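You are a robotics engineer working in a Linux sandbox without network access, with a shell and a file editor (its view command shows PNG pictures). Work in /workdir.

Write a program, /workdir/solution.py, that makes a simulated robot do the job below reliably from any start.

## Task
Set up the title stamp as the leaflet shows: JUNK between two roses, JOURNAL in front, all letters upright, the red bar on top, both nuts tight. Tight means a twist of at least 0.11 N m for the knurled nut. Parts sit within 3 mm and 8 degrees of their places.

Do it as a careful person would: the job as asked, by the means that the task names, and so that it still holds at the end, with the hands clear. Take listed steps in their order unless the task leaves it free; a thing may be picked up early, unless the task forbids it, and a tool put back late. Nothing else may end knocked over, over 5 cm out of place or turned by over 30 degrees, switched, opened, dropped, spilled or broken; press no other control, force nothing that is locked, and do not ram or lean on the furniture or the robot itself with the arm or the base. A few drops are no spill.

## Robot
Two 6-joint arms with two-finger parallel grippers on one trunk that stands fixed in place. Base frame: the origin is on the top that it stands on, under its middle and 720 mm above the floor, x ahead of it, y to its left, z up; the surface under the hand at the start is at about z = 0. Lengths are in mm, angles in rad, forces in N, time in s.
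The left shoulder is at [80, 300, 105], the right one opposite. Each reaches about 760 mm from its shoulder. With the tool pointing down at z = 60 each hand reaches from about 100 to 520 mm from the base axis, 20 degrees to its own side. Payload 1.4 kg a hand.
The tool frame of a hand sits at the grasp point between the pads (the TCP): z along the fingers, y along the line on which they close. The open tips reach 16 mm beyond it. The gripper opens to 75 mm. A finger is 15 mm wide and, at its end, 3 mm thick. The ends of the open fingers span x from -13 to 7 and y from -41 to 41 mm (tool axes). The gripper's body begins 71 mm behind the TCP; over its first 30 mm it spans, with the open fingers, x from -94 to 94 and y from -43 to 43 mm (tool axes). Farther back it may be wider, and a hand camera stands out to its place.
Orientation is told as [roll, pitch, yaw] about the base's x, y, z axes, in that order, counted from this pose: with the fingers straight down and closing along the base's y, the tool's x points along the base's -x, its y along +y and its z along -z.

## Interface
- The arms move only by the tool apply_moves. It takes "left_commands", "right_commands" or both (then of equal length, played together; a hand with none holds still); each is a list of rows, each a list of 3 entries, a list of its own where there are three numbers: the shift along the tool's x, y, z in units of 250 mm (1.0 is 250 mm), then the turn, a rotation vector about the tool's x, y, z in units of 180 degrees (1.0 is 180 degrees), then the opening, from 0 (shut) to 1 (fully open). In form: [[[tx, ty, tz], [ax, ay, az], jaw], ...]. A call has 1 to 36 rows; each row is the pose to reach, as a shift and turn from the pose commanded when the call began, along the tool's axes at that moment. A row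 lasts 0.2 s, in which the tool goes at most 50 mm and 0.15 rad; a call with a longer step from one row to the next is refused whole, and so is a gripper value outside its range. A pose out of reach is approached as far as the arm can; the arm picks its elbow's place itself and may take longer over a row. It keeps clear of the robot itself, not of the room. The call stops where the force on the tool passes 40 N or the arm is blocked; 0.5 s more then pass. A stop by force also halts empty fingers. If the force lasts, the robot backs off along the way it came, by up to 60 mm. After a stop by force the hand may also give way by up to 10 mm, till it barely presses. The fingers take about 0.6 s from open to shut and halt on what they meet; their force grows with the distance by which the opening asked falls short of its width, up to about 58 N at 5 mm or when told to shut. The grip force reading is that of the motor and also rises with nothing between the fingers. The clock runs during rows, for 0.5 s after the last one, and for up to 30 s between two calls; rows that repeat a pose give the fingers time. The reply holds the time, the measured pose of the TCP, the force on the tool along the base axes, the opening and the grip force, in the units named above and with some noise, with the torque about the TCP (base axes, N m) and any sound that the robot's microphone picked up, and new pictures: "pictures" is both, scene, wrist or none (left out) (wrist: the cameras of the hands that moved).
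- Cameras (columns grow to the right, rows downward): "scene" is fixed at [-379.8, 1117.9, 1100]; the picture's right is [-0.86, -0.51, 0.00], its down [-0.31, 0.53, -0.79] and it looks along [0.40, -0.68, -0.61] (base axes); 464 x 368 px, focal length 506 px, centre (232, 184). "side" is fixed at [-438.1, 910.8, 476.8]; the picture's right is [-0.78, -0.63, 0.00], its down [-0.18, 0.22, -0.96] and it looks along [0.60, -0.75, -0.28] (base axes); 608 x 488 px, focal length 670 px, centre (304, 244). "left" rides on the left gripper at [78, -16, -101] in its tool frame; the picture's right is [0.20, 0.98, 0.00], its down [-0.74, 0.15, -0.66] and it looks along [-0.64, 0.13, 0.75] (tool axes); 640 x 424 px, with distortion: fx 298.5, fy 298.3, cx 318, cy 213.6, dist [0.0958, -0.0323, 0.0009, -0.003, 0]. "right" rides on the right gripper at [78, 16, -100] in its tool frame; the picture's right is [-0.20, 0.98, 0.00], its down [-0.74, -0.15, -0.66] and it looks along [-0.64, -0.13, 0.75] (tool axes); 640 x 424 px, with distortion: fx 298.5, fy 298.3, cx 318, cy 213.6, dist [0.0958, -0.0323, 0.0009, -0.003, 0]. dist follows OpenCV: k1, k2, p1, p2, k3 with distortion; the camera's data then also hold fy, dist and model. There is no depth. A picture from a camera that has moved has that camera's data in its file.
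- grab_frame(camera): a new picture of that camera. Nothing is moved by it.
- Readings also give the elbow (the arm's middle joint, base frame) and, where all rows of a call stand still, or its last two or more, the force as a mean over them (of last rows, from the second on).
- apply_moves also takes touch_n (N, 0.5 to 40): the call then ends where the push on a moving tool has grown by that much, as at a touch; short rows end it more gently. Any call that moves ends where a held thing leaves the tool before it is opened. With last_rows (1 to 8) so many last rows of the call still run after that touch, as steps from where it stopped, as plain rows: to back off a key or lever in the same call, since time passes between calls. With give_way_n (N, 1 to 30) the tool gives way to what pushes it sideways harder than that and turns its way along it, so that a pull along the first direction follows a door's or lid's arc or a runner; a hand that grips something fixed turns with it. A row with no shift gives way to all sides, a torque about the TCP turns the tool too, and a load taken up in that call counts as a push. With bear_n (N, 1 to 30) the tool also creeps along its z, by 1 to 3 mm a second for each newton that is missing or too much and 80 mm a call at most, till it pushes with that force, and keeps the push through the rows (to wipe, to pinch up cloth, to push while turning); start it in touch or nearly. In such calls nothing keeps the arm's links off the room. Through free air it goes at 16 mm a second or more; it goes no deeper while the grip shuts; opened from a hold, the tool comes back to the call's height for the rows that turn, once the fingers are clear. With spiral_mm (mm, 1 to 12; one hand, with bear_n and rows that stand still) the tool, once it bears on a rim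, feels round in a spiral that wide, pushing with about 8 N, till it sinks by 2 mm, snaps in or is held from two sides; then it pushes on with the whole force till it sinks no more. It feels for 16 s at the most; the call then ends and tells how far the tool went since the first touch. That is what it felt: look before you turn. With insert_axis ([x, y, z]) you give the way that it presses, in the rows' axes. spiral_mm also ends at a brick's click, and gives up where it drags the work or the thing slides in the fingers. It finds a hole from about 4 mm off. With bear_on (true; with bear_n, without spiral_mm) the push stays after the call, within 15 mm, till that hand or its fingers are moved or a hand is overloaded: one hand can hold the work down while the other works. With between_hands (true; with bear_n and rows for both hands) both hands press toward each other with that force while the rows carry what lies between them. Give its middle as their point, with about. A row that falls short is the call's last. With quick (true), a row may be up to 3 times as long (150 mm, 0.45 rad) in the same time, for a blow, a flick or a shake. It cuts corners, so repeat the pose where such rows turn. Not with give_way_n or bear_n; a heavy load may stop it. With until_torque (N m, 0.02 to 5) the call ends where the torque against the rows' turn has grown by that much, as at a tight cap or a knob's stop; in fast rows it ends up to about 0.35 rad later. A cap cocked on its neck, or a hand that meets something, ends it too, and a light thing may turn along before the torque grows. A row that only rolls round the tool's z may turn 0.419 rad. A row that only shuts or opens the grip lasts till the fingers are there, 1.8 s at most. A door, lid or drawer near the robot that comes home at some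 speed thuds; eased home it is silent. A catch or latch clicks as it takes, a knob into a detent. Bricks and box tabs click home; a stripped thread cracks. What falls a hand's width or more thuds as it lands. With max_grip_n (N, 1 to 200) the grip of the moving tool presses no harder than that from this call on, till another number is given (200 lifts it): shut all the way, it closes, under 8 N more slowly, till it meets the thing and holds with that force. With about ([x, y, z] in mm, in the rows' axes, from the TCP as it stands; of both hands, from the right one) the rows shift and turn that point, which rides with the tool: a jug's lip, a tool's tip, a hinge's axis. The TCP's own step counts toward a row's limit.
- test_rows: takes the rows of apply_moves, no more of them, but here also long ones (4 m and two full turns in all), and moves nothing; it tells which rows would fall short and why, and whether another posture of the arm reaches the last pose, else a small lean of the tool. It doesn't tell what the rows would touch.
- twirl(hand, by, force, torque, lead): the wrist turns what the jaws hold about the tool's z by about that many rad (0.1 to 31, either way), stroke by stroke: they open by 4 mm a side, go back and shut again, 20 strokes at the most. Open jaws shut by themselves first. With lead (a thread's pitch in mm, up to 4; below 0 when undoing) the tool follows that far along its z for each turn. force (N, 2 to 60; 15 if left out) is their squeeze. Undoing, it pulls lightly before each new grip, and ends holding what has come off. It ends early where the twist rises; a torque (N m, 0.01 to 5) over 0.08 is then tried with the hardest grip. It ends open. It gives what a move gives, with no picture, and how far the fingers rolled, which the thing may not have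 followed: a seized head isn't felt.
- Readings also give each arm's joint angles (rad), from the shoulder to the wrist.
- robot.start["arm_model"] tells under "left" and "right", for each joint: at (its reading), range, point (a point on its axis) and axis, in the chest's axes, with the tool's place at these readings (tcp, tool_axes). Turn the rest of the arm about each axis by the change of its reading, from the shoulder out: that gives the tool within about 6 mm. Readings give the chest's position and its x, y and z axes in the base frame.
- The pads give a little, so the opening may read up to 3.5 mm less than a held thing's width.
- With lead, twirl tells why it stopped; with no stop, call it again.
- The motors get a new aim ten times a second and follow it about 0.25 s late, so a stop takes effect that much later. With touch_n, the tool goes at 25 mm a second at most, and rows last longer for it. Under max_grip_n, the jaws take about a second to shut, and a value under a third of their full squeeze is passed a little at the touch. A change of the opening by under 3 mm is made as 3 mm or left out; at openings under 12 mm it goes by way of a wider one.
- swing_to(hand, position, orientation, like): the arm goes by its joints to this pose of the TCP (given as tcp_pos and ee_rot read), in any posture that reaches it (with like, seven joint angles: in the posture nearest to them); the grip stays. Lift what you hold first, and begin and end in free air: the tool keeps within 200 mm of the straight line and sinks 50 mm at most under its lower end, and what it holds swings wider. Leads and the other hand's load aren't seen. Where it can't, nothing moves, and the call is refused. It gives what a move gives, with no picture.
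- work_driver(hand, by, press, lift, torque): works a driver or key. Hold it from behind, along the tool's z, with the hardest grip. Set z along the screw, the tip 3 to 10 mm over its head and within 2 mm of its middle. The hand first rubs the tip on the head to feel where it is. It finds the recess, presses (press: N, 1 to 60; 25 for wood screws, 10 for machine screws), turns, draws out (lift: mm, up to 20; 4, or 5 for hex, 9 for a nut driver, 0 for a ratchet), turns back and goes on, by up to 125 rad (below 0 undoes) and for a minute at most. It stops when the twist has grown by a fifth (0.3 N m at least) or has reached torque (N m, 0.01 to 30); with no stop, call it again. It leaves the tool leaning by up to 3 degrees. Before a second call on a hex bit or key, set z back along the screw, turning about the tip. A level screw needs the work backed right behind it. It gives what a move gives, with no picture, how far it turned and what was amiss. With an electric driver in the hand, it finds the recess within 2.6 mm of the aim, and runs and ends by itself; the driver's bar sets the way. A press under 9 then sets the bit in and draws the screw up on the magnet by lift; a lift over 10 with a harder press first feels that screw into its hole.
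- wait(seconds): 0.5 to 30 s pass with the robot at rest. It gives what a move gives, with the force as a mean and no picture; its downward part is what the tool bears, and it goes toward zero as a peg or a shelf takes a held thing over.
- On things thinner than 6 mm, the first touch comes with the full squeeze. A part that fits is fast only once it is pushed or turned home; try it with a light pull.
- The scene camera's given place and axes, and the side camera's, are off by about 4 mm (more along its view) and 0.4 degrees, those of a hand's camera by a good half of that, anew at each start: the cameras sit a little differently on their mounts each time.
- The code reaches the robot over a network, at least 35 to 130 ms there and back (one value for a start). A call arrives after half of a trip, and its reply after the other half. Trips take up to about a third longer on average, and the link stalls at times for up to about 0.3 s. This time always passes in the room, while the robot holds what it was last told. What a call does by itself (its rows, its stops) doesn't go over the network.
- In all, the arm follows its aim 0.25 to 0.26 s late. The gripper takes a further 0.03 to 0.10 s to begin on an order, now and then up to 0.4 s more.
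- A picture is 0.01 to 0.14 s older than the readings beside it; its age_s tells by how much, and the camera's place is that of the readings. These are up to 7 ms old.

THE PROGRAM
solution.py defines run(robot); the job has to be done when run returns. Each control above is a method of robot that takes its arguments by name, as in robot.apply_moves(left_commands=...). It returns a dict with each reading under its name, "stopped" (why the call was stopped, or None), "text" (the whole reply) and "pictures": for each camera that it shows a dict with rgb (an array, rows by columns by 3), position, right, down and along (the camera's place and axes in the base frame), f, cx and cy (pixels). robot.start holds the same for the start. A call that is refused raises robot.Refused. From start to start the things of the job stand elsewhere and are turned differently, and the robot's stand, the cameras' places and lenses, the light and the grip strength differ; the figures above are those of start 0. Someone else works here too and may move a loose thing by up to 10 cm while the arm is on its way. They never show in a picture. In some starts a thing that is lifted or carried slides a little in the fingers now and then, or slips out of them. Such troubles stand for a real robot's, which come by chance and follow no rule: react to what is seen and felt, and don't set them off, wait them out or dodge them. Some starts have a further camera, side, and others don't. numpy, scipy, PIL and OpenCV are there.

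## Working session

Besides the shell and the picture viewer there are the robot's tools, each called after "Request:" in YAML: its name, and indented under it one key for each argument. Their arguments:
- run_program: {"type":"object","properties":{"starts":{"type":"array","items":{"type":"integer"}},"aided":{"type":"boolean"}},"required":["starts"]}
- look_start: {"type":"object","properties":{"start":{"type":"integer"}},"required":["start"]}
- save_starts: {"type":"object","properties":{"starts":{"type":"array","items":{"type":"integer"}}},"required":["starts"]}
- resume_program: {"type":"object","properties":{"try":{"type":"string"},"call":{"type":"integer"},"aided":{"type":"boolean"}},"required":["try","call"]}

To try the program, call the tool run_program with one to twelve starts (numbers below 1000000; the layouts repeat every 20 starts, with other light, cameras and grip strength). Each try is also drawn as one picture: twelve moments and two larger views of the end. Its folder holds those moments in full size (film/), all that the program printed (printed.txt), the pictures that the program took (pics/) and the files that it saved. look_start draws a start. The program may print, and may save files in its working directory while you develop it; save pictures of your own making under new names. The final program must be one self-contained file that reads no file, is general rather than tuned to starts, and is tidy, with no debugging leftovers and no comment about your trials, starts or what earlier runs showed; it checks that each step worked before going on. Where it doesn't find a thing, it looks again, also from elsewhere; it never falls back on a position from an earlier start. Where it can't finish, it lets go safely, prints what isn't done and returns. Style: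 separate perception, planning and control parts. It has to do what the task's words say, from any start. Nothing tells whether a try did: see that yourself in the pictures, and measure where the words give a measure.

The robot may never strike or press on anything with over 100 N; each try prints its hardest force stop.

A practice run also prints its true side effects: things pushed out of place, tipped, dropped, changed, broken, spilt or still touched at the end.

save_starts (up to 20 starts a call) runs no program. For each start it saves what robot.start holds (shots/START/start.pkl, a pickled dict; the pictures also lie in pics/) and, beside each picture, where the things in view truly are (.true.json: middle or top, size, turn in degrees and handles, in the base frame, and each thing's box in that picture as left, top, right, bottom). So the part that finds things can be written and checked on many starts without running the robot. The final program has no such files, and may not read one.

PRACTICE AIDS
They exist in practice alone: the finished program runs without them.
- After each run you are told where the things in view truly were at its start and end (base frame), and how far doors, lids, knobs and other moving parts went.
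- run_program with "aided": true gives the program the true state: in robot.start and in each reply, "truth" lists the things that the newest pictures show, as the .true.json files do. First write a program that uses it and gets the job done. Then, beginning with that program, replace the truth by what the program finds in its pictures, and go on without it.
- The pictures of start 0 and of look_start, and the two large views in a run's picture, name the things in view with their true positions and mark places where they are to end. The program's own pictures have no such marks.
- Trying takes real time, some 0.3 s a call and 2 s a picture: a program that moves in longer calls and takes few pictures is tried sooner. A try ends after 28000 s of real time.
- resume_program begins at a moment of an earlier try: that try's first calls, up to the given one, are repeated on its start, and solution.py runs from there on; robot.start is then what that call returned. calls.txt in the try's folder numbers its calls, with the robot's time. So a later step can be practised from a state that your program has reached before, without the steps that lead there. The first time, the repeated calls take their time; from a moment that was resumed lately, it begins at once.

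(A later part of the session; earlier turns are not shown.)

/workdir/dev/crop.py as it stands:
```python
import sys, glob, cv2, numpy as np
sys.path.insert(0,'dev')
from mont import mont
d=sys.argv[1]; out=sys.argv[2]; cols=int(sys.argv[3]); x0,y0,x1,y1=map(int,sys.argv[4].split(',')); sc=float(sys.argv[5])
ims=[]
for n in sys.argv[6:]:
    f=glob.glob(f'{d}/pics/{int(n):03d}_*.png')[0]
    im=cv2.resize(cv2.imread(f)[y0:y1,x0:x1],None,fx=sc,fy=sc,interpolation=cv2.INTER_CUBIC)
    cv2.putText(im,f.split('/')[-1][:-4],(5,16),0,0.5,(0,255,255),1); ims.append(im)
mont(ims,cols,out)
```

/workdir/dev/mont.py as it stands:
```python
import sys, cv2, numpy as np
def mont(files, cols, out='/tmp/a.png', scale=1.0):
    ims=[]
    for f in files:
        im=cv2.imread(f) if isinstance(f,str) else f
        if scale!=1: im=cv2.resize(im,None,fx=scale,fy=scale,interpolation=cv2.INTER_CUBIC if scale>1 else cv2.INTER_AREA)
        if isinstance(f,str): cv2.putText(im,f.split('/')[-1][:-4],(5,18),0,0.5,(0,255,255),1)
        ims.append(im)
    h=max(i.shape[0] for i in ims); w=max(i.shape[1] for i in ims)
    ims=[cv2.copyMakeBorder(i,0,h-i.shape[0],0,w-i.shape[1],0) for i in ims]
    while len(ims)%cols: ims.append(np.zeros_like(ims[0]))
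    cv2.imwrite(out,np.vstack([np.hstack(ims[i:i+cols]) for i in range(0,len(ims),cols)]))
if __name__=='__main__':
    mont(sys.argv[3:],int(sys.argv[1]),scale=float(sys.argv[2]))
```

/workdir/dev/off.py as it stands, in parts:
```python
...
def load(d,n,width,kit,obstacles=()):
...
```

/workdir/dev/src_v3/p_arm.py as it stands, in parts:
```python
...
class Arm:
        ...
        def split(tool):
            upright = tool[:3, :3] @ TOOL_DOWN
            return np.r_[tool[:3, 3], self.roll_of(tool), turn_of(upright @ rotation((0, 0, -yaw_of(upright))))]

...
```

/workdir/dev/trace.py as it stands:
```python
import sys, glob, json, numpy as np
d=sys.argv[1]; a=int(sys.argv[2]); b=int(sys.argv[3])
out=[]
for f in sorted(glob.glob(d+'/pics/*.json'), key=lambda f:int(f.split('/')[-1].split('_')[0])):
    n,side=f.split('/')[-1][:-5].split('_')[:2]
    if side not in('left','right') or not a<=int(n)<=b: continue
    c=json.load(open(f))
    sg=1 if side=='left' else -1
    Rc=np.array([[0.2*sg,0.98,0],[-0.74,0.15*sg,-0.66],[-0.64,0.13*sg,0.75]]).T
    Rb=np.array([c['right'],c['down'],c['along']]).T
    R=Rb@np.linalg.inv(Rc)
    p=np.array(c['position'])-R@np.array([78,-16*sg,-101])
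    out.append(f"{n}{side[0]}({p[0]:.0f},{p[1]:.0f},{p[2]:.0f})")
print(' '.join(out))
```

```bash
cd /workdir; for s in 1131 1135 1138; do echo == $s; cat runs/038_start$s/printed.txt; ls runs/038_start$s/pics/*.png | wc -l; python3 dev/trace.py runs/038_start$s 0 999 | fold -w 200 | tail -22; done
```

```text
== 1131
The title stamp is set up.
295
063l(308,132,54) 064l(307,133,101) 067l(200,9,67) 068l(200,9,67) 071l(201,10,82) 073l(205,17,79) 074l(202,16,81) 075l(200,13,58) 077l(201,14,55) 078l(201,13,54) 079l(201,14,103) 080l(296,-4,106) 082l(
292,-5,74) 083l(293,-7,74) 084l(294,-6,72) 086l(294,-6,54) 088l(294,-6,79) 089l(249,176,78) 091l(249,173,53) 092l(249,172,53) 093l(250,173,101) 094l(295,-23,107) 096l(293,-24,75) 097l(293,-26,73) 098l
(294,-26,56) 101l(294,-26,83) 103r(318,-321,76) 105r(315,-318,74) 106r(315,-314,52) 107r(316,-316,49) 108r(317,-318,50) 109r(317,-317,50) 110r(317,-317,99) 112r(300,-54,101) 113r(302,-54,101) 114r(302
,-52,72) 115r(301,-51,51) 118r(301,-52,77) 120r(243,-215,80) 121r(245,-215,52) 122r(245,-216,52) 124r(246,-217,52) 125r(245,-218,100) 126r(301,-71,103) 127r(302,-70,70) 129r(301,-68,70) 130r(300,-67,5
1) 132r(302,-66,77) 134r(247,-266,78) 136r(249,-266,53) 137r(249,-266,52) 138r(248,-265,101) 139r(251,33,106) 140r(254,34,75) 142r(254,34,74) 143r(253,34,73) 144r(252,34,76) 145r(252,36,76) 146r(251,3
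5,75) 147r(252,35,75) 149r(252,35,55) 151r(251,35,79) 153l(247,232,78) 154l(246,229,53) 156l(248,231,52) 157l(248,230,51) 158l(250,229,99) 159l(254,24,105) 160l(252,26,73) 161l(252,23,73) 162l(250,23,
72) 164l(251,22,73) 165l(251,24,72) 166l(253,23,74) 167l(251,24,70) 168l(251,22,54) 170l(252,22,79) 180r(253,-313,77) 181r(256,-312,51) 182r(255,-312,50) 183r(256,-313,101) 184r(209,8,66) 185r(209,11,
66) 189r(211,10,80) 196r(210,6,81) 197r(210,5,57) 198r(209,6,57) 199r(212,5,105) 200r(200,7,71) 201r(199,8,69) 205r(198,8,84) 207l(204,17,79) 208l(201,14,56) 209l(201,14,54) 210l(202,12,54) 212l(202,1
1,103) 213l(252,6,105) 214l(251,6,73) 215l(252,4,72) 216l(252,5,73) 217l(251,6,71) 218l(252,5,73) 219l(252,5,53) 221l(254,4,80) 224r(314,-168,77) 225r(316,-164,52) 226r(314,-165,50) 227r(315,-165,51) 
228r(315,-166,99) 229r(258,-21,105) 231r(260,-23,72) 232r(259,-21,72) 233r(259,-21,71) 234r(258,-20,72) 235r(258,-21,72) 236r(258,-22,72) 237r(259,-20,73) 238r(259,-21,53) 240r(259,-22,79) 243l(307,22
5,79) 244l(311,224,54) 245l(308,225,50) 246l(310,225,52) 247l(308,225,52) 248l(308,226,52) 249l(308,226,101) 250l(255,-31,106) 252l(253,-32,104) 253l(250,-32,73) 254l(252,-33,75) 255l(251,-34,56) 257l
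(252,-34,81) 258l(246,130,78) 259l(249,131,53) 260l(249,131,53) 261l(248,131,52) 262l(247,130,52) 263l(248,129,52) 264l(249,130,102) 266l(253,-51,106) 267l(252,-50,74) 268l(254,-52,73) 269l(253,-52,75
) 270l(252,-53,75) 271l(251,-54,75) 272l(250,-52,71) 273l(251,-54,58) 274l(251,-54,55) 276l(252,-53,81) 279r(315,-218,76) 280r(315,-216,50) 281r(315,-215,50) 282r(316,-216,99) 283r(255,-80,102) 284r(2
60,-79,101) 285r(260,-80,72) 286r(260,-80,71) 287r(259,-79,71) 288r(258,-78,70) 289r(258,-77,51) 292r(259,-77,78) 294l(274,15,131) 296r(271,-58,132) 297r(384,-22,73) 298r(382,-23,47) 299r(382,-22,47) 
300r(383,-24,69) 301r(275,-25,107) 303r(273,-23,110) 304r(271,-24,101) 305r(272,-23,104) 306r(272,-22,102) 307r(273,-24,101) 308r(272,-22,82) 310r(272,-23,113) 311r(259,-24,131) 313l(387,130,50) 314l(
388,127,22) 315l(387,127,22) 317l(387,126,25) 318l(387,126,25) 319l(387,126,49) 320l(275,63,100) 321l(271,64,89) 322l(273,62,89) 323l(273,63,87) 324l(274,63,79) 326l(274,63,106) 327l(277,62,95) 328l(2
80,63,79) 329l(278,61,79) 330l(277,60,79) 331l(276,62,78) 336l(276,63,75) 337l(278,62,79) 341l(277,61,77) 342l(278,61,78) 346l(277,62,78) 351l(277,62,79) 355l(278,62,78) 359l(278,62,78) 363l(278,63,78
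) 364l(279,61,77) 369l(278,62,77) 370l(279,63,75) 374l(279,62,76) 378l(279,61,75) 382l(279,62,75) 387l(279,62,76) 388l(279,62,74) 392l(278,62,73) 396l(277,62,73) 397l(278,62,73) 401l(279,62,73) 406l(2
80,62,74) 407l(279,61,74) 408l(278,61,74) 412l(277,62,74) 413l(278,63,101) 415r(380,-176,51) 416r(380,-176,22) 417r(380,-177,22) 418r(380,-177,44) 419r(277,-104,97) 420r(276,-104,87) 421r(277,-103,85)
 422r(276,-103,76) 425r(277,-104,102) 426r(277,-98,96) 427r(277,-95,77) 431r(278,-94,75) 435r(278,-95,76) 439r(279,-94,75) 440r(278,-95,77) 445r(278,-95,77) 446r(278,-95,76) 450r(278,-95,75) 454r(278,
-94,76) 458r(278,-94,75) 462r(279,-94,76) 463r(278,-95,74) 468r(278,-94,74) 472r(278,-94,74) 476r(277,-94,74) 477r(279,-95,74) 478r(279,-98,73) 479r(279,-96,73) 483r(279,-95,73) 487r(279,-96,73) 492r(
279,-95,74) 493r(278,-94,72) 497r(281,-99,73) 498r(279,-94,70) 499r(279,-95,71) 503r(279,-94,72) 507r(279,-95,71) 511r(279,-96,71) 512r(279,-95,97)
== 1135
The title stamp is set up.
279
) 038r(249,-272,77) 040r(250,-268,51) 041r(250,-269,51) 042r(250,-269,101) 044r(294,2,104) 045r(294,3,73) 047r(296,3,74) 048r(295,4,74) 049r(294,5,54) 052r(294,5,79) 064r(248,-318,79) 066r(250,-317,51
) 067r(250,-317,50) 068r(251,-316,99) 072r(200,-18,67) 073r(202,-17,66) 076r(204,-17,82) 079l(208,-9,82) 081l(209,-9,61) 082l(211,-10,58) 083l(211,-11,58) 084l(213,-12,105) 086l(301,-1,106) 087l(299,-
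0,75) 088l(299,-1,75) 090l(298,-3,74) 091l(299,-2,57) 093l(300,-2,82) 097l(308,229,79) 098l(308,226,50) 099l(308,226,50) 101l(310,227,101) 102l(302,-16,106) 103l(300,-19,105) 104l(297,-18,71) 106l(297
,-20,74) 107l(298,-21,73) 108l(299,-20,73) 109l(299,-18,73) 110l(301,-19,73) 112l(300,-19,72) 113l(298,-19,55) 115l(299,-20,80) 118r(308,-321,78) 119r(312,-319,52) 120r(309,-321,50) 121r(310,-321,50) 
122r(311,-322,98) 124r(293,-56,102) 125r(295,-55,73) 126r(295,-55,71) 127r(294,-53,52) 130r(296,-52,78) 131r(247,-220,78) 132r(249,-220,52) 133r(249,-220,52) 134r(251,-219,101) 135r(296,-76,104) 137r(
294,-74,103) 138r(294,-72,73) 139r(294,-72,72) 140r(294,-72,54) 142r(295,-72,81) 146l(251,273,81) 147l(248,276,77) 148l(248,278,54) 149l(248,278,53) 150l(249,280,101) 151l(255,43,104) 152l(255,43,78) 
154l(254,43,73) 155l(255,43,74) 156l(256,42,55) 158l(256,42,81) 159l(252,234,80) 161l(250,234,78) 162l(251,232,54) 163l(251,232,54) 164l(254,231,103) 165l(259,29,107) 166l(257,28,78) 167l(257,27,76) 1
69l(257,26,76) 170l(256,25,58) 172l(256,27,82) 179l(311,134,80) 180l(311,135,56) 181l(312,135,55) 182l(313,136,103) 185l(311,133,124) 187l(311,133,124) 188l(313,134,130) 189l(307,131,131) 190l(308,124
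,130) 191l(293,129,73) 193l(293,130,52) 194l(294,129,48) 195l(294,129,48) 196l(296,129,95) 197l(394,253,67) 198l(394,252,62) 201l(393,251,81) 202l(387,258,128) 204l(386,252,130) 205l(390,248,127) 207l
(393,257,76) 208l(390,257,53) 209l(391,255,51) 211l(391,255,52) 212l(391,256,99) 213l(260,11,108) 214l(258,10,76) 215l(257,9,57) 217l(258,9,83) 220r(308,-170,78) 221r(310,-169,54) 222r(309,-170,50) 22
3r(309,-170,51) 224r(310,-171,98) 225r(254,-29,103) 226r(254,-26,103) 227r(250,-25,74) 228r(251,-25,73) 230r(251,-25,72) 231r(253,-24,72) 232r(252,-27,72) 233r(252,-26,73) 234r(252,-26,53) 236r(252,-2
6,79) 239l(250,179,79) 240l(250,177,56) 242l(250,177,55) 243l(250,178,105) 244l(259,-28,111) 245l(257,-28,81) 246l(256,-31,79) 247l(257,-29,78) 248l(259,-30,82) 249l(259,-28,81) 250l(259,-29,61) 253l(
261,-30,89) 254l(254,135,80) 255l(253,136,51) 256l(252,134,53) 257l(251,133,53) 258l(251,135,102) 259l(258,-48,107) 260l(258,-48,75) 261l(257,-49,56) 263l(257,-47,83) 266r(308,-222,78) 267r(309,-218,5
1) 268r(310,-218,51) 269r(310,-218,100) 270r(252,-82,105) 271r(254,-80,72) 272r(253,-80,72) 273r(252,-79,72) 274r(252,-78,53) 276r(252,-78,78) 279l(274,21,133) 281r(270,-53,133) 282r(383,-20,77) 283r(
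381,-20,47) 284r(383,-17,50) 285r(384,-16,50) 287r(384,-17,50) 288r(385,-16,75) 289r(272,-19,110) 291r(274,-18,112) 292r(273,-19,107) 293r(273,-18,85) 295r(273,-18,117) 296r(262,-18,132) 298l(400,164,
51) 299l(399,161,49) 300l(399,159,26) 301l(399,159,25) 302l(400,159,48) 303l(281,67,103) 305l(277,67,90) 306l(279,67,88) 307l(278,67,89) 308l(279,66,89) 309l(279,66,80) 311l(279,65,106) 312l(276,69,99
) 313l(278,67,82) 314l(277,65,79) 318l(279,64,78) 319l(277,67,79) 321l(279,65,81) 322l(278,67,79) 326l(278,67,78) 327l(278,66,80) 331l(277,67,80) 332l(279,66,78) 336l(279,65,78) 341l(279,65,78) 342l(2
77,66,78) 346l(278,66,78) 350l(277,66,78) 354l(278,65,78) 356l(277,66,77) 360l(279,67,75) 361l(277,65,76) 365l(278,65,77) 366l(277,66,75) 370l(279,65,74) 375l(278,66,75) 379l(276,65,76) 380l(277,65,75
) 381l(279,65,75) 385l(279,66,75) 386l(278,67,101) 388r(378,-174,52) 389r(382,-176,23) 390r(381,-175,23) 391r(381,-174,23) 392r(381,-174,46) 393r(274,-100,99) 394r(271,-104,86) 396r(275,-100,85) 397r(
273,-101,85) 398r(273,-101,85) 399r(274,-100,86) 400r(273,-99,85) 401r(273,-100,85) 402r(274,-101,77) 404r(275,-102,104) 405r(275,-105,96) 406r(275,-103,81) 407r(275,-103,78) 411r(274,-103,77) 416r(27
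5,-102,76) 417r(274,-102,78) 421r(274,-103,79) 425r(274,-103,79) 426r(274,-103,77) 430r(274,-104,77) 434r(275,-103,77) 435r(274,-103,77) 440r(274,-102,75) 444r(274,-103,76) 448r(274,-103,76) 452r(273,
-103,75) 456r(274,-103,76) 457r(274,-103,75) 458r(274,-103,73) 463r(274,-103,72) 464r(274,-104,74) 468r(274,-103,73) 472r(274,-103,73) 473r(274,-103,100)
== 1138
The title stamp is set up.
266
2) 016l(303,274,80) 018l(305,275,54) 019l(306,276,53) 020l(307,277,53) 021l(309,277,101) 023l(304,39,103) 024l(300,38,102) 026l(298,38,73) 027l(299,36,71) 028l(299,36,53) 031l(300,35,78) 037r(248,-273
,76) 038r(250,-271,53) 040r(248,-272,50) 041r(248,-272,51) 042r(249,-271,99) 043r(295,-2,102) 045r(295,-4,72) 046r(296,-3,68) 047r(297,-2,53) 050r(297,-3,78) 061r(247,-321,78) 063r(251,-319,50) 064r(2
50,-317,50) 065r(249,-317,50) 066r(249,-318,100) 070r(206,-24,64) 071r(205,-23,65) 075r(205,-24,80) 077l(211,-8,82) 079l(210,-12,80) 080l(207,-13,57) 081l(207,-13,56) 082l(207,-14,102) 084l(300,-1,104
) 085l(297,0,72) 086l(301,-2,77) 088l(300,-0,71) 089l(301,-0,74) 090l(301,-1,73) 091l(300,-2,54) 094l(302,-2,80) 097l(306,229,79) 099l(307,226,51) 100l(307,225,51) 101l(309,224,99) 102l(304,-19,100) 1
04l(301,-21,102) 105l(298,-20,70) 106l(298,-23,72) 107l(300,-21,70) 108l(301,-21,72) 110l(301,-21,52) 112l(302,-21,79) 115r(308,-323,76) 116r(309,-321,51) 117r(310,-322,51) 118r(310,-321,101) 120r(292
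,-59,104) 121r(295,-60,102) 122r(297,-61,72) 123r(297,-60,70) 124r(296,-59,71) 126r(295,-58,70) 127r(296,-59,53) 129r(296,-58,77) 130r(247,-225,78) 131r(250,-224,52) 133r(250,-223,51) 134r(250,-224,10
0) 135r(296,-81,102) 136r(296,-78,102) 137r(293,-77,71) 138r(295,-77,72) 140r(296,-78,71) 141r(296,-78,70) 142r(296,-77,52) 144r(296,-79,77) 148l(247,273,82) 149l(249,276,53) 150l(249,276,52) 151l(251
,276,100) 152l(255,45,103) 153l(253,43,76) 155l(253,43,73) 156l(252,42,54) 158l(253,42,83) 159l(253,229,77) 160l(252,230,52) 162l(251,228,50) 163l(251,227,50) 164l(252,227,99) 165l(258,28,103) 166l(25
8,27,72) 167l(259,26,72) 168l(258,27,70) 169l(259,25,72) 171l(257,26,70) 172l(259,26,52) 174l(260,26,79) 182l(313,136,77) 183l(313,133,52) 184l(313,132,51) 185l(313,132,101) 188l(200,-15,69) 189l(200,
-12,66) 192l(201,-12,82) 193l(212,-9,81) 195l(208,-11,81) 196l(207,-11,57) 197l(207,-13,56) 198l(207,-12,105) 199l(259,9,106) 200l(257,11,73) 201l(259,8,74) 202l(257,9,72) 203l(257,8,74) 205l(258,8,54
) 207l(258,7,78) 209r(308,-176,77) 210r(311,-174,53) 211r(308,-173,51) 213r(309,-173,50) 214r(309,-172,98) 215r(254,-32,102) 216r(253,-31,72) 217r(254,-31,71) 218r(254,-30,52) 220r(254,-30,77) 224l(24
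5,177,83) 225l(249,177,79) 226l(249,179,55) 227l(248,178,54) 228l(248,177,53) 229l(248,177,54) 230l(249,177,102) 231l(262,-30,103) 232l(258,-31,103) 233l(255,-30,73) 235l(258,-31,73) 236l(260,-30,74) 
237l(259,-30,72) 238l(258,-31,54) 240l(259,-31,80) 241l(253,135,79) 242l(252,131,75) 243l(252,128,52) 244l(252,130,51) 245l(252,129,51) 247l(253,129,99) 248l(259,-50,101) 249l(260,-49,73) 250l(260,-50
,54) 252l(260,-49,79) 254r(308,-226,77) 255r(308,-223,76) 257r(310,-222,52) 258r(308,-223,50) 259r(309,-223,50) 260r(311,-221,97) 261r(252,-88,101) 262r(253,-88,70) 263r(253,-88,70) 264r(254,-87,69) 2
65r(254,-87,51) 267r(255,-86,76) 270l(274,20,133) 272r(272,-58,129) 273r(399,-40,68) 274r(401,-40,41) 275r(403,-37,44) 276r(400,-37,42) 277r(400,-38,42) 279r(400,-38,42) 280r(400,-37,65) 281r(272,-24,
104) 283r(270,-25,105) 284r(272,-25,101) 285r(271,-24,98) 286r(271,-23,98) 287r(270,-22,78) 289r(271,-22,110) 290r(261,-22,132) 292l(392,149,49) 293l(392,149,22) 295l(393,147,21) 296l(393,147,21) 297l
(393,147,43) 298l(274,69,100) 299l(275,69,89) 300l(277,68,87) 301l(276,68,87) 302l(277,68,77) 304l(276,68,103) 305l(273,65,98) 306l(274,65,82) 311l(275,64,77) 312l(273,65,81) 316l(273,65,76) 317l(274,
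66,81) 321l(273,66,80) 326l(273,67,80) 327l(274,66,81) 331l(274,65,79) 335l(274,64,80) 339l(274,65,80) 344l(273,65,80) 345l(274,65,78) 349l(273,65,78) 353l(275,65,79) 354l(274,65,78) 359l(273,65,77) 3
63l(273,65,78) 367l(273,65,77) 371l(274,65,76) 372l(274,65,103) 374r(381,-178,50) 375r(380,-178,24) 377r(380,-177,24) 378r(379,-176,23) 379r(378,-177,46) 380r(271,-105,99) 381r(273,-108,85) 382r(274,-
107,83) 383r(275,-107,85) 384r(274,-107,84) 385r(274,-108,83) 386r(275,-106,85) 387r(274,-108,84) 388r(274,-106,76) 390r(274,-106,101) 391r(274,-111,95) 392r(276,-107,77) 393r(275,-108,75) 394r(275,-1
09,76) 399r(276,-108,77) 400r(275,-108,76) 404r(275,-108,75) 408r(275,-108,75) 412r(275,-108,75) 417r(275,-108,76) 418r(274,-108,75) 422r(276,-107,74) 426r(275,-108,73) 430r(276,-107,73) 434r(276,-108
,74) 435r(275,-108,72) 440r(274,-108,71) 444r(275,-107,72) 448r(274,-108,71) 452r(275,-108,71) 456r(275,-107,71) 457r(275,-106,98)
```

```bash
cd /workdir; mkdir -p dev/out; python3 dev/crop.py runs/038_start1131 dev/out/v1131.png 2 0,0,640,424 1.2 294 296 311 413; python3 dev/crop.py runs/038_start1135 dev/out/v1135.png 2 0,0,640,424 1.2 279 281 296 473;  python3 dev/crop.py runs/038_start1138 dev/out/v1138.png 2 0,0,640,424 1.2 270 272 290 457
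```

```text
(no output)
```

View /workdir/dev/out/v1131.png

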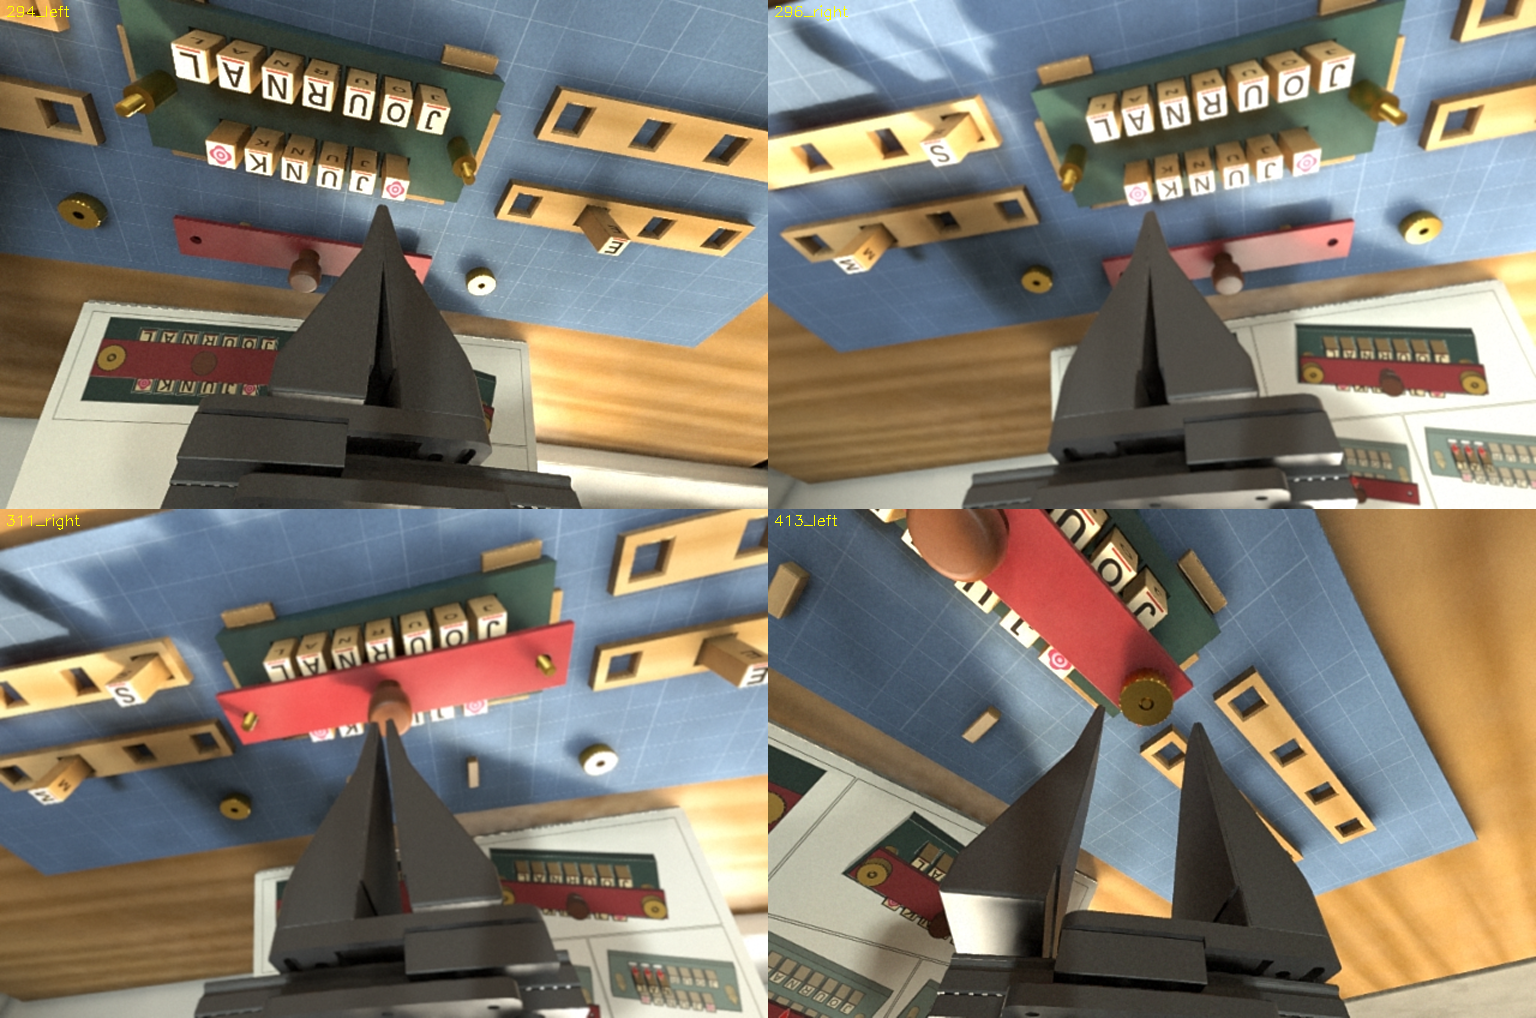

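View /workdir/dev/out/v1135.png

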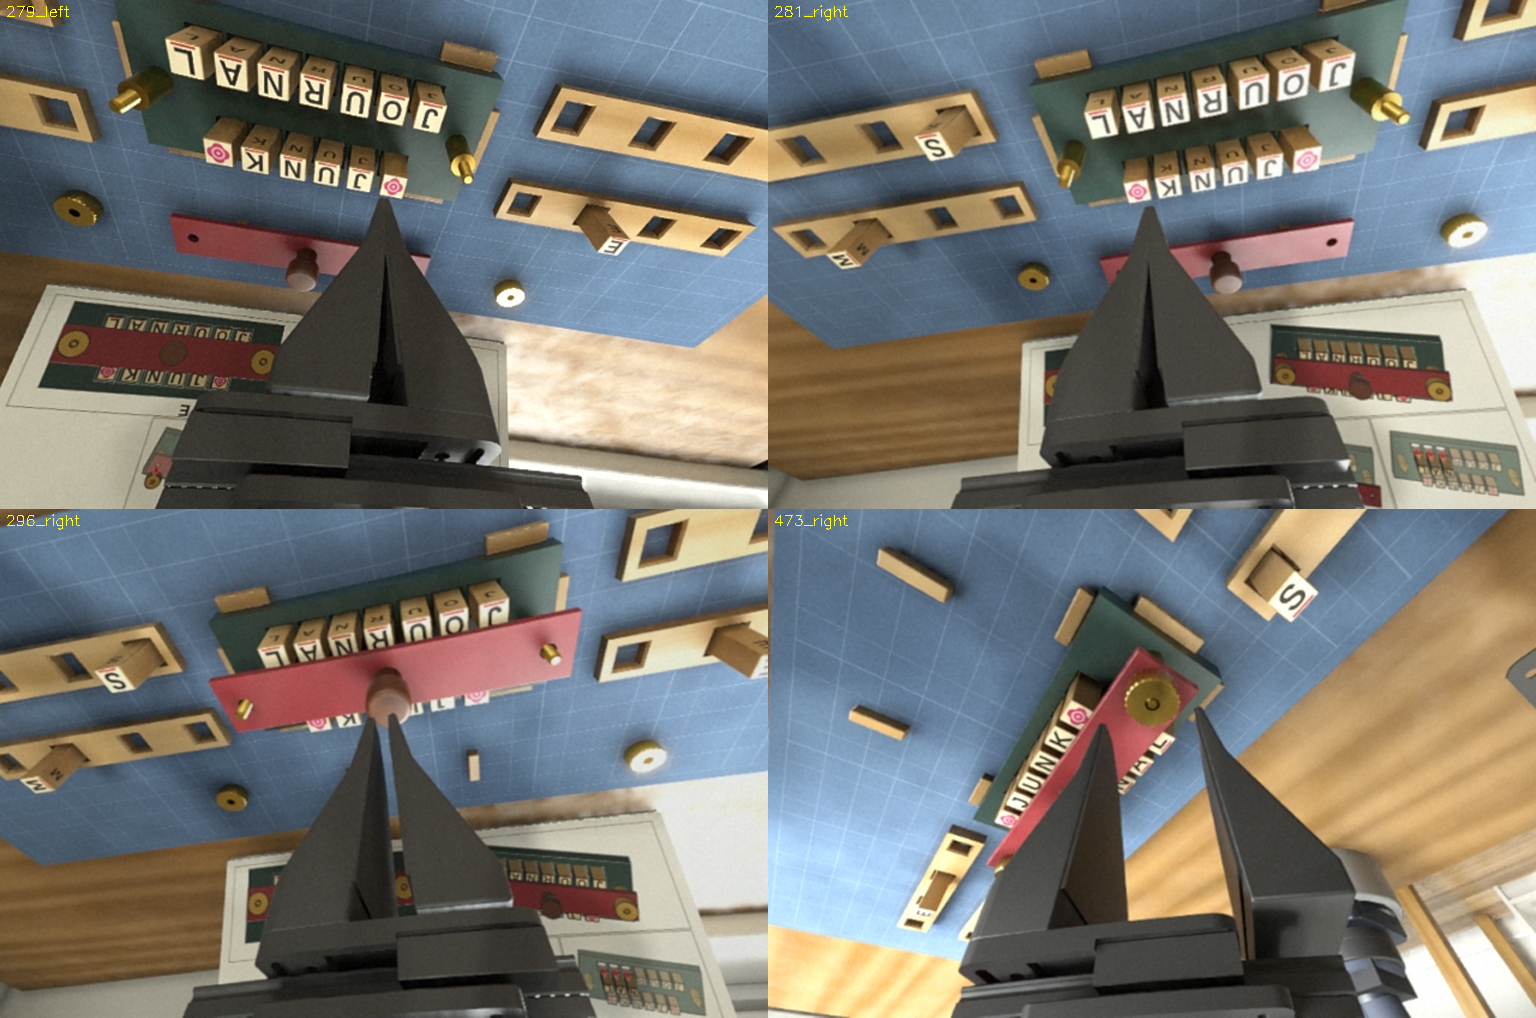

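View /workdir/dev/out/v1138.png

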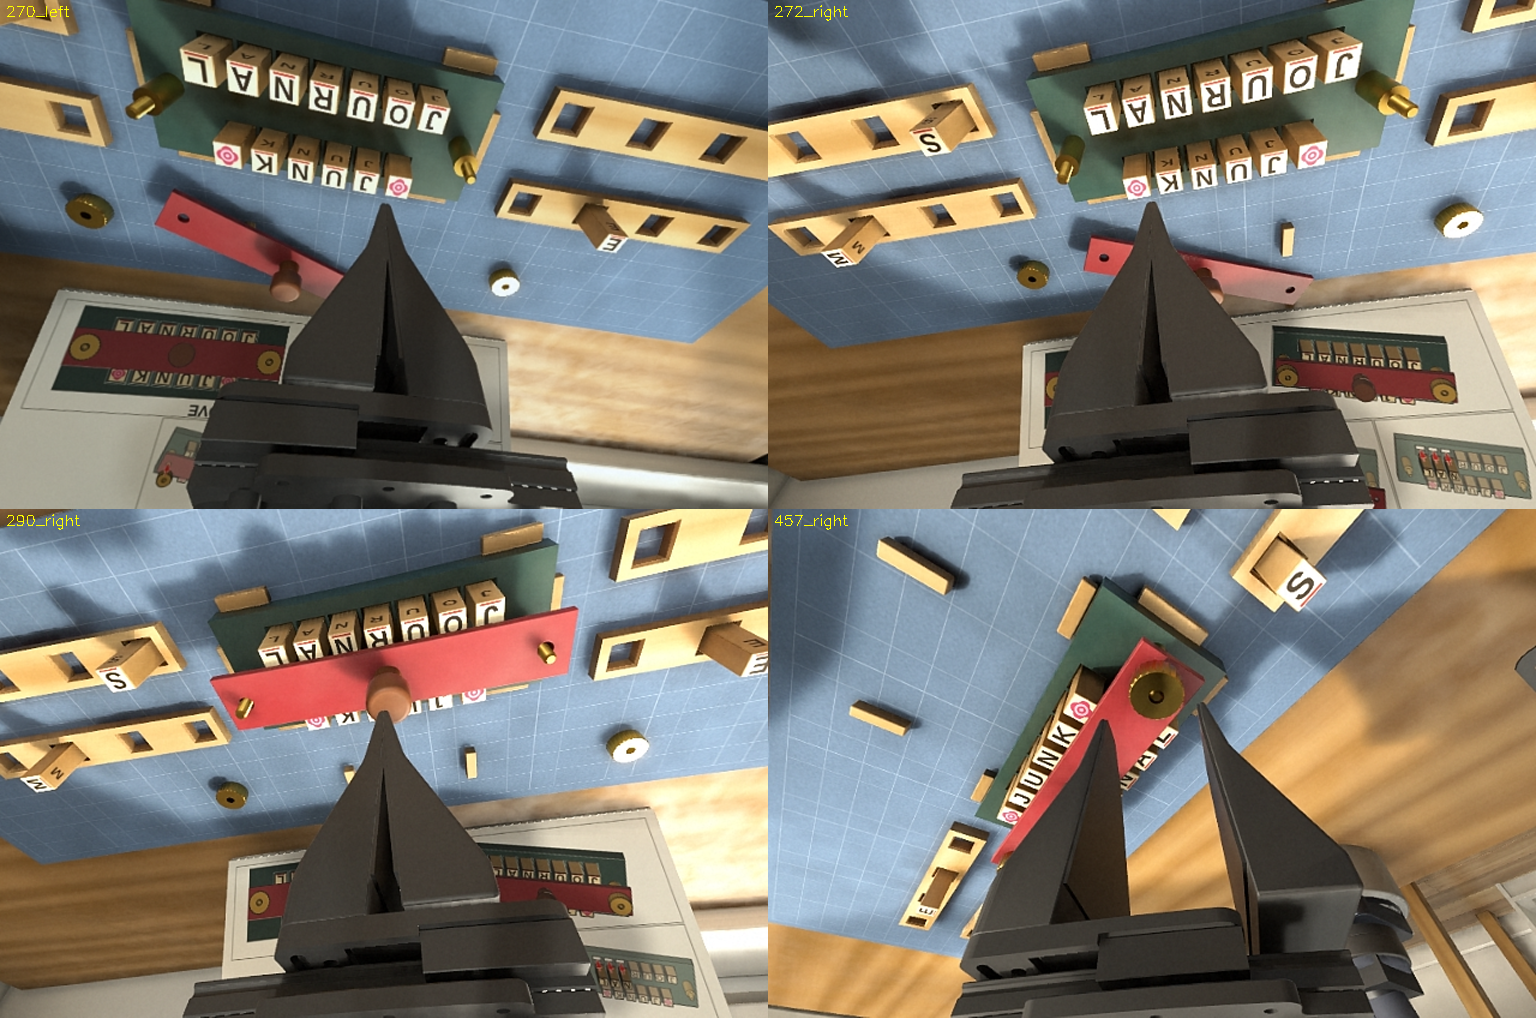

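```bash
cd /workdir; cat > dev/path.py <<'EOF'
"""Coarse path of each hand: the places visited, with the lowest height at each."""
import sys, glob, json, numpy as np
def poses(d):
    for f in sorted(glob.glob(d+'/pics/*.json'), key=lambda f:int(f.split('/')[-1].split('_')[0])):
        n,side=f.split('/')[-1][:-5].split('_')[:2]
        if side not in('left','right'): continue
        c=json.load(open(f))
        sg=1 if side=='left' else -1
        Rc=np.array([[0.2*sg,0.98,0],[-0.74,0.15*sg,-0.66],[-0.64,0.13*sg,0.75]]).T
        Rb=np.array([c['right'],c['down'],c['along']]).T
        R=Rb@np.linalg.inv(Rc)
        yield int(n), side[0], np.array(c['position'])-R@np.array([78,-16*sg,-101])
for d in sys.argv[1:]:
    out=[]; cur=None
    for n,s,p in poses(d):
        if cur and cur['s']==s and np.linalg.norm(cur['p'][:2]-p[:2])<14:
            cur['z']=min(cur['z'],p[2]); cur['k']+=1
        else:
            cur=dict(n=n,s=s,p=p,z=p[2],k=1); out.append(cur)
    print(d.split('_')[-1], ' '.join(f"{c['n']}{c['s']}({c['p'][0]:.0f},{c['p'][1]:.0f},{c['z']:.0f})x{c['k']}" for c in out)); print()
EOF
python3 dev/path.py runs/038_start113[0-9]; grep -il -E "thud|left the tool|leaves" runs/038*/calls.txt; head -5 runs/038_start1135/calls.txt
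```

```text
start1130 0l(399,297,138)x1 0r(398,-299,129)x1 1l(270,113,149)x1 3r(266,-108,147)x1 5r(271,-187,130)x1 7r(272,-287,128)x1 8r(374,-148,129)x1 10r(371,-17,132)x1 12l(374,112,129)x1 14l(275,153,130)x1 16l(275,249,130)x1 18l(303,275,51)x4 24l(302,34,53)x6 36r(247,-270,51)x5 42r(287,8,54)x6 67r(245,-316,52)x4 74r(197,-14,69)x3 81l(208,-12,56)x5 88l(298,-6,55)x9 101l(247,178,52)x4 106l(301,-20,54)x7 117r(306,-321,50)x4 122r(289,-49,53)x6 131r(241,-212,52)x4 136r(290,-70,53)x4 143l(250,278,52)x4 148l(258,41,54)x6 156l(251,230,52)x5 162l(257,23,54)x5 176l(312,134,54)x4 182l(200,15,55)x8 193l(259,3,55)x11 207r(304,-167,52)x4 212r(244,-22,55)x6 221l(307,228,53)x4 225l(259,-33,56)x5 232l(253,131,53)x4 236l(259,-52,57)x5 244r(305,-217,52)x4 248r(246,-79,53)x4 255l(273,17,130)x1 257r(266,-51,132)x1 258r(380,-17,46)x5 264r(267,-15,85)x5 271l(378,136,24)x4 276l(277,66,75)x27 352r(377,-173,23)x4 356r(269,-99,72)x33

start1131 0l(400,297,132)x1 0r(399,-299,130)x1 1l(269,110,148)x1 3r(263,-111,150)x1 5r(287,-191,130)x1 6r(276,-292,127)x1 7r(375,-149,131)x1 9r(373,-21,129)x1 11l(375,116,128)x1 13l(275,151,127)x1 15l(272,248,129)x1 18l(305,276,51)x4 24l(297,39,53)x9 38l(247,280,50)x4 44l(294,16,53)x5 60l(309,134,54)x4 67l(200,9,54)x9 80l(296,-4,54)x6 89l(249,176,53)x4 94l(295,-23,56)x5 103r(318,-321,49)x7 112r(300,-54,51)x5 120r(243,-215,52)x5 126r(301,-71,51)x5 134r(247,-266,52)x4 139r(251,33,55)x10 153l(247,232,51)x5 159l(254,24,54)x10 180r(253,-313,50)x4 184r(209,8,57)x10 207l(204,17,54)x5 213l(252,6,53)x8 224r(314,-168,50)x5 229r(258,-21,53)x10 243l(307,225,50)x7 250l(255,-31,56)x6 258l(246,130,52)x7 266l(253,-51,55)x10 279r(315,-218,50)x4 283r(255,-80,51)x8 294l(274,15,131)x1 296r(271,-58,132)x1 297r(384,-22,47)x4 301r(275,-25,82)x8 311r(259,-24,131)x1 313l(387,130,22)x6 320l(275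,63,73)x37 415r(380,-176,22)x4 419r(277,-104,70)x35

start1132 0l(398,297,133)x1 0r(396,-297,128)x1 1l(269,114,144)x1 3r(269,-108,148)x1 5r(227,-149,133)x1 7r(223,-244,132)x1 8r(328,-110,130)x1 11l(324,31,133)x1 12l(324,158,132)x1 15l(224,200,130)x1 17l(226,300,131)x1 20r(223,-149,131)x1 26l(259,328,53)x4 31l(250,76,55)x6 44r(200,-236,53)x5 50r(249,37,57)x11 196l(259,178,53)x5 203l(157,-57,59)x10 219l(247,40,56)x5 229l(257,275,53)x4 234l(247,22,58)x6 244r(258,-273,50)x4 248r(253,-17,52)x7 259r(196,-173,55)x4 263r(252,-38,55)x5 273l(199,328,55)x4 277l(207,86,56)x5 285l(199,279,55)x4 290l(203,67,56)x4 447r(175,-278,56)x4 451r(298,-101,66)x3 458l(298,-94,53)x6 464l(203,52,54)x4 471r(264,-132,55)x4 476r(215,9,57)x8 488l(198,226,54)x4 492l(205,11,57)x5 500l(201,177,55)x4 504l(203,-9,57)x7 514r(261,-182,52)x4 519r(211,-47,53)x5 526l(223,63,132)x1 529r(245,-19,131)x1 532l(333,28,46)x8 541l(225,29,85)x4 548l(210,29,131)x1 549l(330,184,22)x4 553l(223,111,73)x38 653r(333,-133,24)x4 657r(233,-67,72)x40

start1133 0l(401,298,114)x1 0r(398,-299,130)x1 1l(269,112,144)x1 3r(269,-107,149)x1 6r(267,-244,131)x1 8r(274,-341,130)x1 9r(376,-205,129)x1 11r(379,-77,129)x1 13l(373,49,134)x1 15l(276,92,129)x1 16l(276,195,130)x1 19l(309,223,53)x4 25l(298,-33,59)x7 40r(244,-330,52)x5 46r(296,-61,53)x8 63r(306,66,49)x6 72r(296,-82,49)x6 83l(245,116,56)x4 88l(292,-92,61)x9 102r(307,-374,50)x4 107r(296,-119,52)x4 114r(247,-280,52)x4 118r(295,-135,52)x4 127l(248,223,53)x4 131l(248,-27,54)x6 139l(252,167,57)x4 144l(250,-46,58)x5 160r(247,-371,52)x4 165r(209,-27,54)x7 177r(258,-70,55)x7 186r(309,-230,53)x4 191r(256,-90,55)x4 198l(307,169,54)x6 205l(249,-102,59)x5 213r(254,54,51)x5 219r(255,-127,49)x4 224r(308,-277,50)x4 229r(255,-148,51)x4 234r(275,-45,128)x1 236r(273,-114,128)x1 237r(357,-119,38)x4 241r(279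,-80,80)x7 250r(264,-79,128)x1 255l(382,75,26)x5 260l(272,-1,79)x5 269r(279,-6,72)x28 345r(381,-230,23)x4 349r(277,-159,71)x57

start1134 0l(400,298,134)x1 0r(397,-299,130)x1 1l(271,108,150)x1 3r(267,-109,152)x1 5r(228,-148,132)x1 7r(226,-245,130)x1 8r(329,-108,129)x1 11l(329,32,133)x1 12l(325,162,132)x1 15l(226,199,133)x1 17l(243,298,128)x1 22l(264,320,55)x4 29l(248,84,55)x6 41r(203,-231,52)x5 47r(252,38,56)x6 158l(259,183,52)x4 163l(297,32,53)x8 176l(249,46,53)x4 184l(258,274,52)x4 189l(248,25,53)x6 199r(259,-274,49)x7 209r(247,-13,54)x8 220r(197,-171,53)x4 225r(250,-36,55)x6 236l(201,325,51)x5 241l(204,92,53)x7 252l(199,280,52)x6 258l(203,76,54)x4 347r(199,-272,51)x5 352r(302,-11,67)x3 359l(302,6,53)x8 368l(206,55,55)x4 375r(261,-127,53)x4 379r(209,12,57)x5 388l(196,223,54)x4 392l(205,16,54)x6 401l(200,181,52)x5 407l(205,-1,54)x6 415r(261,-180,50)x4 420r(207,-44,53)x7 430l(221,66,131)x1 432r(225,-16,132)x1 433r(362,20,45)x5 439r(227,13,81)x11 454l(229,32,134)x1 456l(329,186,24)x4 460l(225,114,75)x43 568r(332,-115,22)x4 572r(230,-63,72)x39

start1135 0l(398,297,141)x1 0r(400,-299,129)x1 1l(271,110,149)x1 3r(268,-112,148)x1 5r(271,-189,132)x1 7r(275,-289,130)x1 8r(377,-152,129)x1 10r(376,-19,131)x1 12l(377,117,132)x1 14l(278,154,131)x1 15l(275,250,130)x1 17l(306,276,51)x5 24l(300,40,54)x7 38r(249,-272,51)x4 44r(294,2,54)x6 64r(248,-318,50)x4 72r(200,-18,66)x3 79l(208,-9,58)x5 86l(301,-1,57)x6 97l(308,229,50)x4 102l(302,-16,55)x11 118r(308,-321,50)x5 124r(293,-56,52)x5 131r(247,-220,52)x4 135r(296,-76,54)x6 146l(251,273,53)x5 151l(255,43,55)x6 159l(252,234,54)x5 165l(259,29,58)x6 179l(311,134,55)x9 191l(293,129,48)x5 197l(394,253,51)x11 213l(260,11,57)x4 220r(308,-170,50)x5 225r(254,-29,53)x10 239l(250,179,55)x4 244l(259,-28,61)x8 254l(254,135,51)x5 259l(258,-48,56)x4 266r(308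,-222,51)x4 270r(252,-82,53)x6 279l(274,21,133)x1 281r(270,-53,133)x1 282r(383,-20,47)x6 289r(272,-19,85)x6 298l(400,164,25)x5 303l(281,67,74)x36 388r(378,-174,23)x5 393r(274,-100,72)x34

start1136 0l(398,298,132)x1 0r(399,-298,129)x1 1l(270,109,147)x1 3r(270,-107,151)x1 5r(274,-186,129)x1 7r(273,-286,128)x1 8r(373,-145,130)x1 10r(372,-14,131)x1 12l(374,121,128)x1 14l(274,153,131)x1 16l(272,248,132)x1 20l(302,275,54)x5 27l(296,46,52)x6 40r(246,-263,52)x4 45r(287,13,53)x6 68r(247,-311,51)x5 76r(195,-9,55)x7 87r(288,-6,54)x4 99l(246,179,52)x5 105l(299,-10,50)x5 114r(308,-319,51)x4 119r(290,-44,52)x6 128r(242,-208,52)x4 133r(289,-63,51)x4 142l(244,280,51)x4 146l(256,54,55)x6 154l(245,235,51)x5 160l(254,36,52)x4 171l(308,139,51)x5 176l(206,22,56)x7 187l(254,16,54)x5 195r(305,-162,51)x4 199r(243,-14,52)x7 210l(305,225,53)x4 215l(257,-20,53)x4 220l(248,140,50)x5 226l(257,-41,53)x5 234r(306,-214,51)x5 239r(245,-71,52)x6 248l(272,25,130)x1 250r(265,-47,130)x1 251r(352,1,44)x4 256r(269,-11,81)x9 266r(253,-12,131)x1 269l(376,144,22)x4 273l(275,74,73)x28 350r(359,-150,22)x5 356r(268,-93,72)x36

start1137 0l(397,297,132)x1 0r(398,-297,129)x1 1l(269,111,153)x1 3r(270,-106,152)x1 5r(273,-135,129)x1 6r(273,-236,129)x1 7r(374,-94,129)x1 10l(376,36,126)x1 12l(378,162,129)x1 13l(277,204,130)x1 15l(275,299,131)x1 17l(302,324,53)x4 22l(292,86,53)x6 35r(245,-214,53)x5 41r(289,66,56)x7 62r(247,-257,54)x5 69r(196,-20,67)x3 77l(217,-18,56)x7 86l(303,49,55)x4 93l(248,229,54)x4 98l(304,32,54)x5 107r(309,-263,54)x4 112r(291,10,55)x7 122r(242,-159,51)x4 127r(291,-10,52)x5 136l(246,322,54)x6 143l(256,97,53)x6 151l(252,279,52)x5 157l(262,80,54)x5 168l(313,184,53)x4 174l(207,-17,54)x8 185l(261,60,52)x4 192r(307,-110,53)x4 196r(248,40,55)x10 210l(306,274,53)x5 215l(262,23,54)x6 223l(253,184,53)x4 228l(263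,4,54)x5 235r(307,-161,52)x5 241r(248,-18,53)x7 251l(274,73,130)x1 252l(275,4,130)x1 253l(386,39,49)x4 257l(276,40,82)x8 267l(363,206,25)x4 271l(277,120,72)x30 350r(380,-117,23)x4 355r(272,-42,74)x44

start1138 0l(399,298,131)x1 0r(399,-299,129)x1 1l(266,108,154)x1 3r(268,-111,149)x1 5r(270,-193,130)x1 7r(275,-290,128)x1 8r(376,-153,129)x1 10r(378,-25,132)x1 12l(379,107,131)x1 14l(277,155,132)x1 15l(276,248,132)x1 16l(303,274,53)x5 23l(304,39,53)x6 37r(248,-273,50)x5 43r(295,-2,53)x5 61r(247,-321,50)x5 70r(206,-24,64)x3 77l(211,-8,56)x5 84l(300,-1,54)x8 97l(306,229,51)x4 102l(304,-19,52)x8 115r(308,-323,51)x4 120r(292,-59,53)x8 130r(247,-225,51)x4 135r(296,-81,52)x8 148l(247,273,52)x4 152l(255,45,54)x5 159l(253,229,50)x5 165l(258,28,52)x8 182l(313,136,51)x4 188l(200,-15,56)x8 199l(259,9,54)x7 209r(308,-176,50)x5 215r(254,-32,52)x5 224l(245,177,53)x7 231l(262,-30,54)x8 241l(253,135,51)x6 248l(259,-50,54)x4 254r(308,-226,50)x6 261r(252,-88,51)x6 270l(274,20,133)x1 272r(272,-58,129)x1 273r(399,-40,41)x7 281r(272,-24,78)x8 292l(392,149,21)x5 298l(274,69,76)x28 374r(381,-178,23)x5 380r(271,-105,71)x32

start1139 0l(400,298,107)x1 0r(399,-297,129)x1 1l(266,111,148)x1 3r(271,-105,151)x1 5r(272,-191,131)x1 7r(275,-289,129)x1 8r(379,-154,128)x1 10r(381,-23,127)x1 12l(375,99,135)x1 14l(271,138,132)x1 15l(276,246,131)x1 16l(309,273,54)x4 22l(290,19,57)x6 35r(247,-275,50)x4 40r(299,-4,53)x5 64l(306,116,56)x4 69l(192,-4,63)x9 89l(287,-26,58)x8 100l(246,164,54)x5 106l(288,-43,57)x8 119r(310,-321,50)x4 124r(297,-57,52)x6 132r(250,-224,51)x4 137r(298,-80,52)x10 152l(250,272,53)x4 157l(245,20,57)x5 163l(247,216,55)x5 169l(242,0,56)x6 187r(248,-319,52)x5 193r(209,1,53)x10 208r(256,-11,56)x5 215r(310,-174,50)x4 220r(257,-31,52)x5 227l(306,220,54)x4 232l(242,-52,59)x6 240l(244,111,56)x5 245l(243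,-75,60)x5 253r(309,-224,51)x5 258r(257,-86,52)x5 266l(266,-3,136)x1 268r(274,-55,129)x1 270r(381,-21,44)x8 279r(276,-22,82)x11 293l(369,138,24)x4 298l(267,44,78)x33 380r(360,-157,21)x4 384r(276,-104,72)x30

1 2.0 s apply_moves
2 4.7 s apply_moves
3 6.8 s apply_moves
4 8.8 s apply_moves
5 9.7 s test_rows
```

```bash
cd /workdir; python3 dev/crop.py runs/038_start1135 dev/out/s1135.png 3 0,0,640,424 0.8 180 181 182 185 189 191 195 196 198
```

```text
(no output)
```

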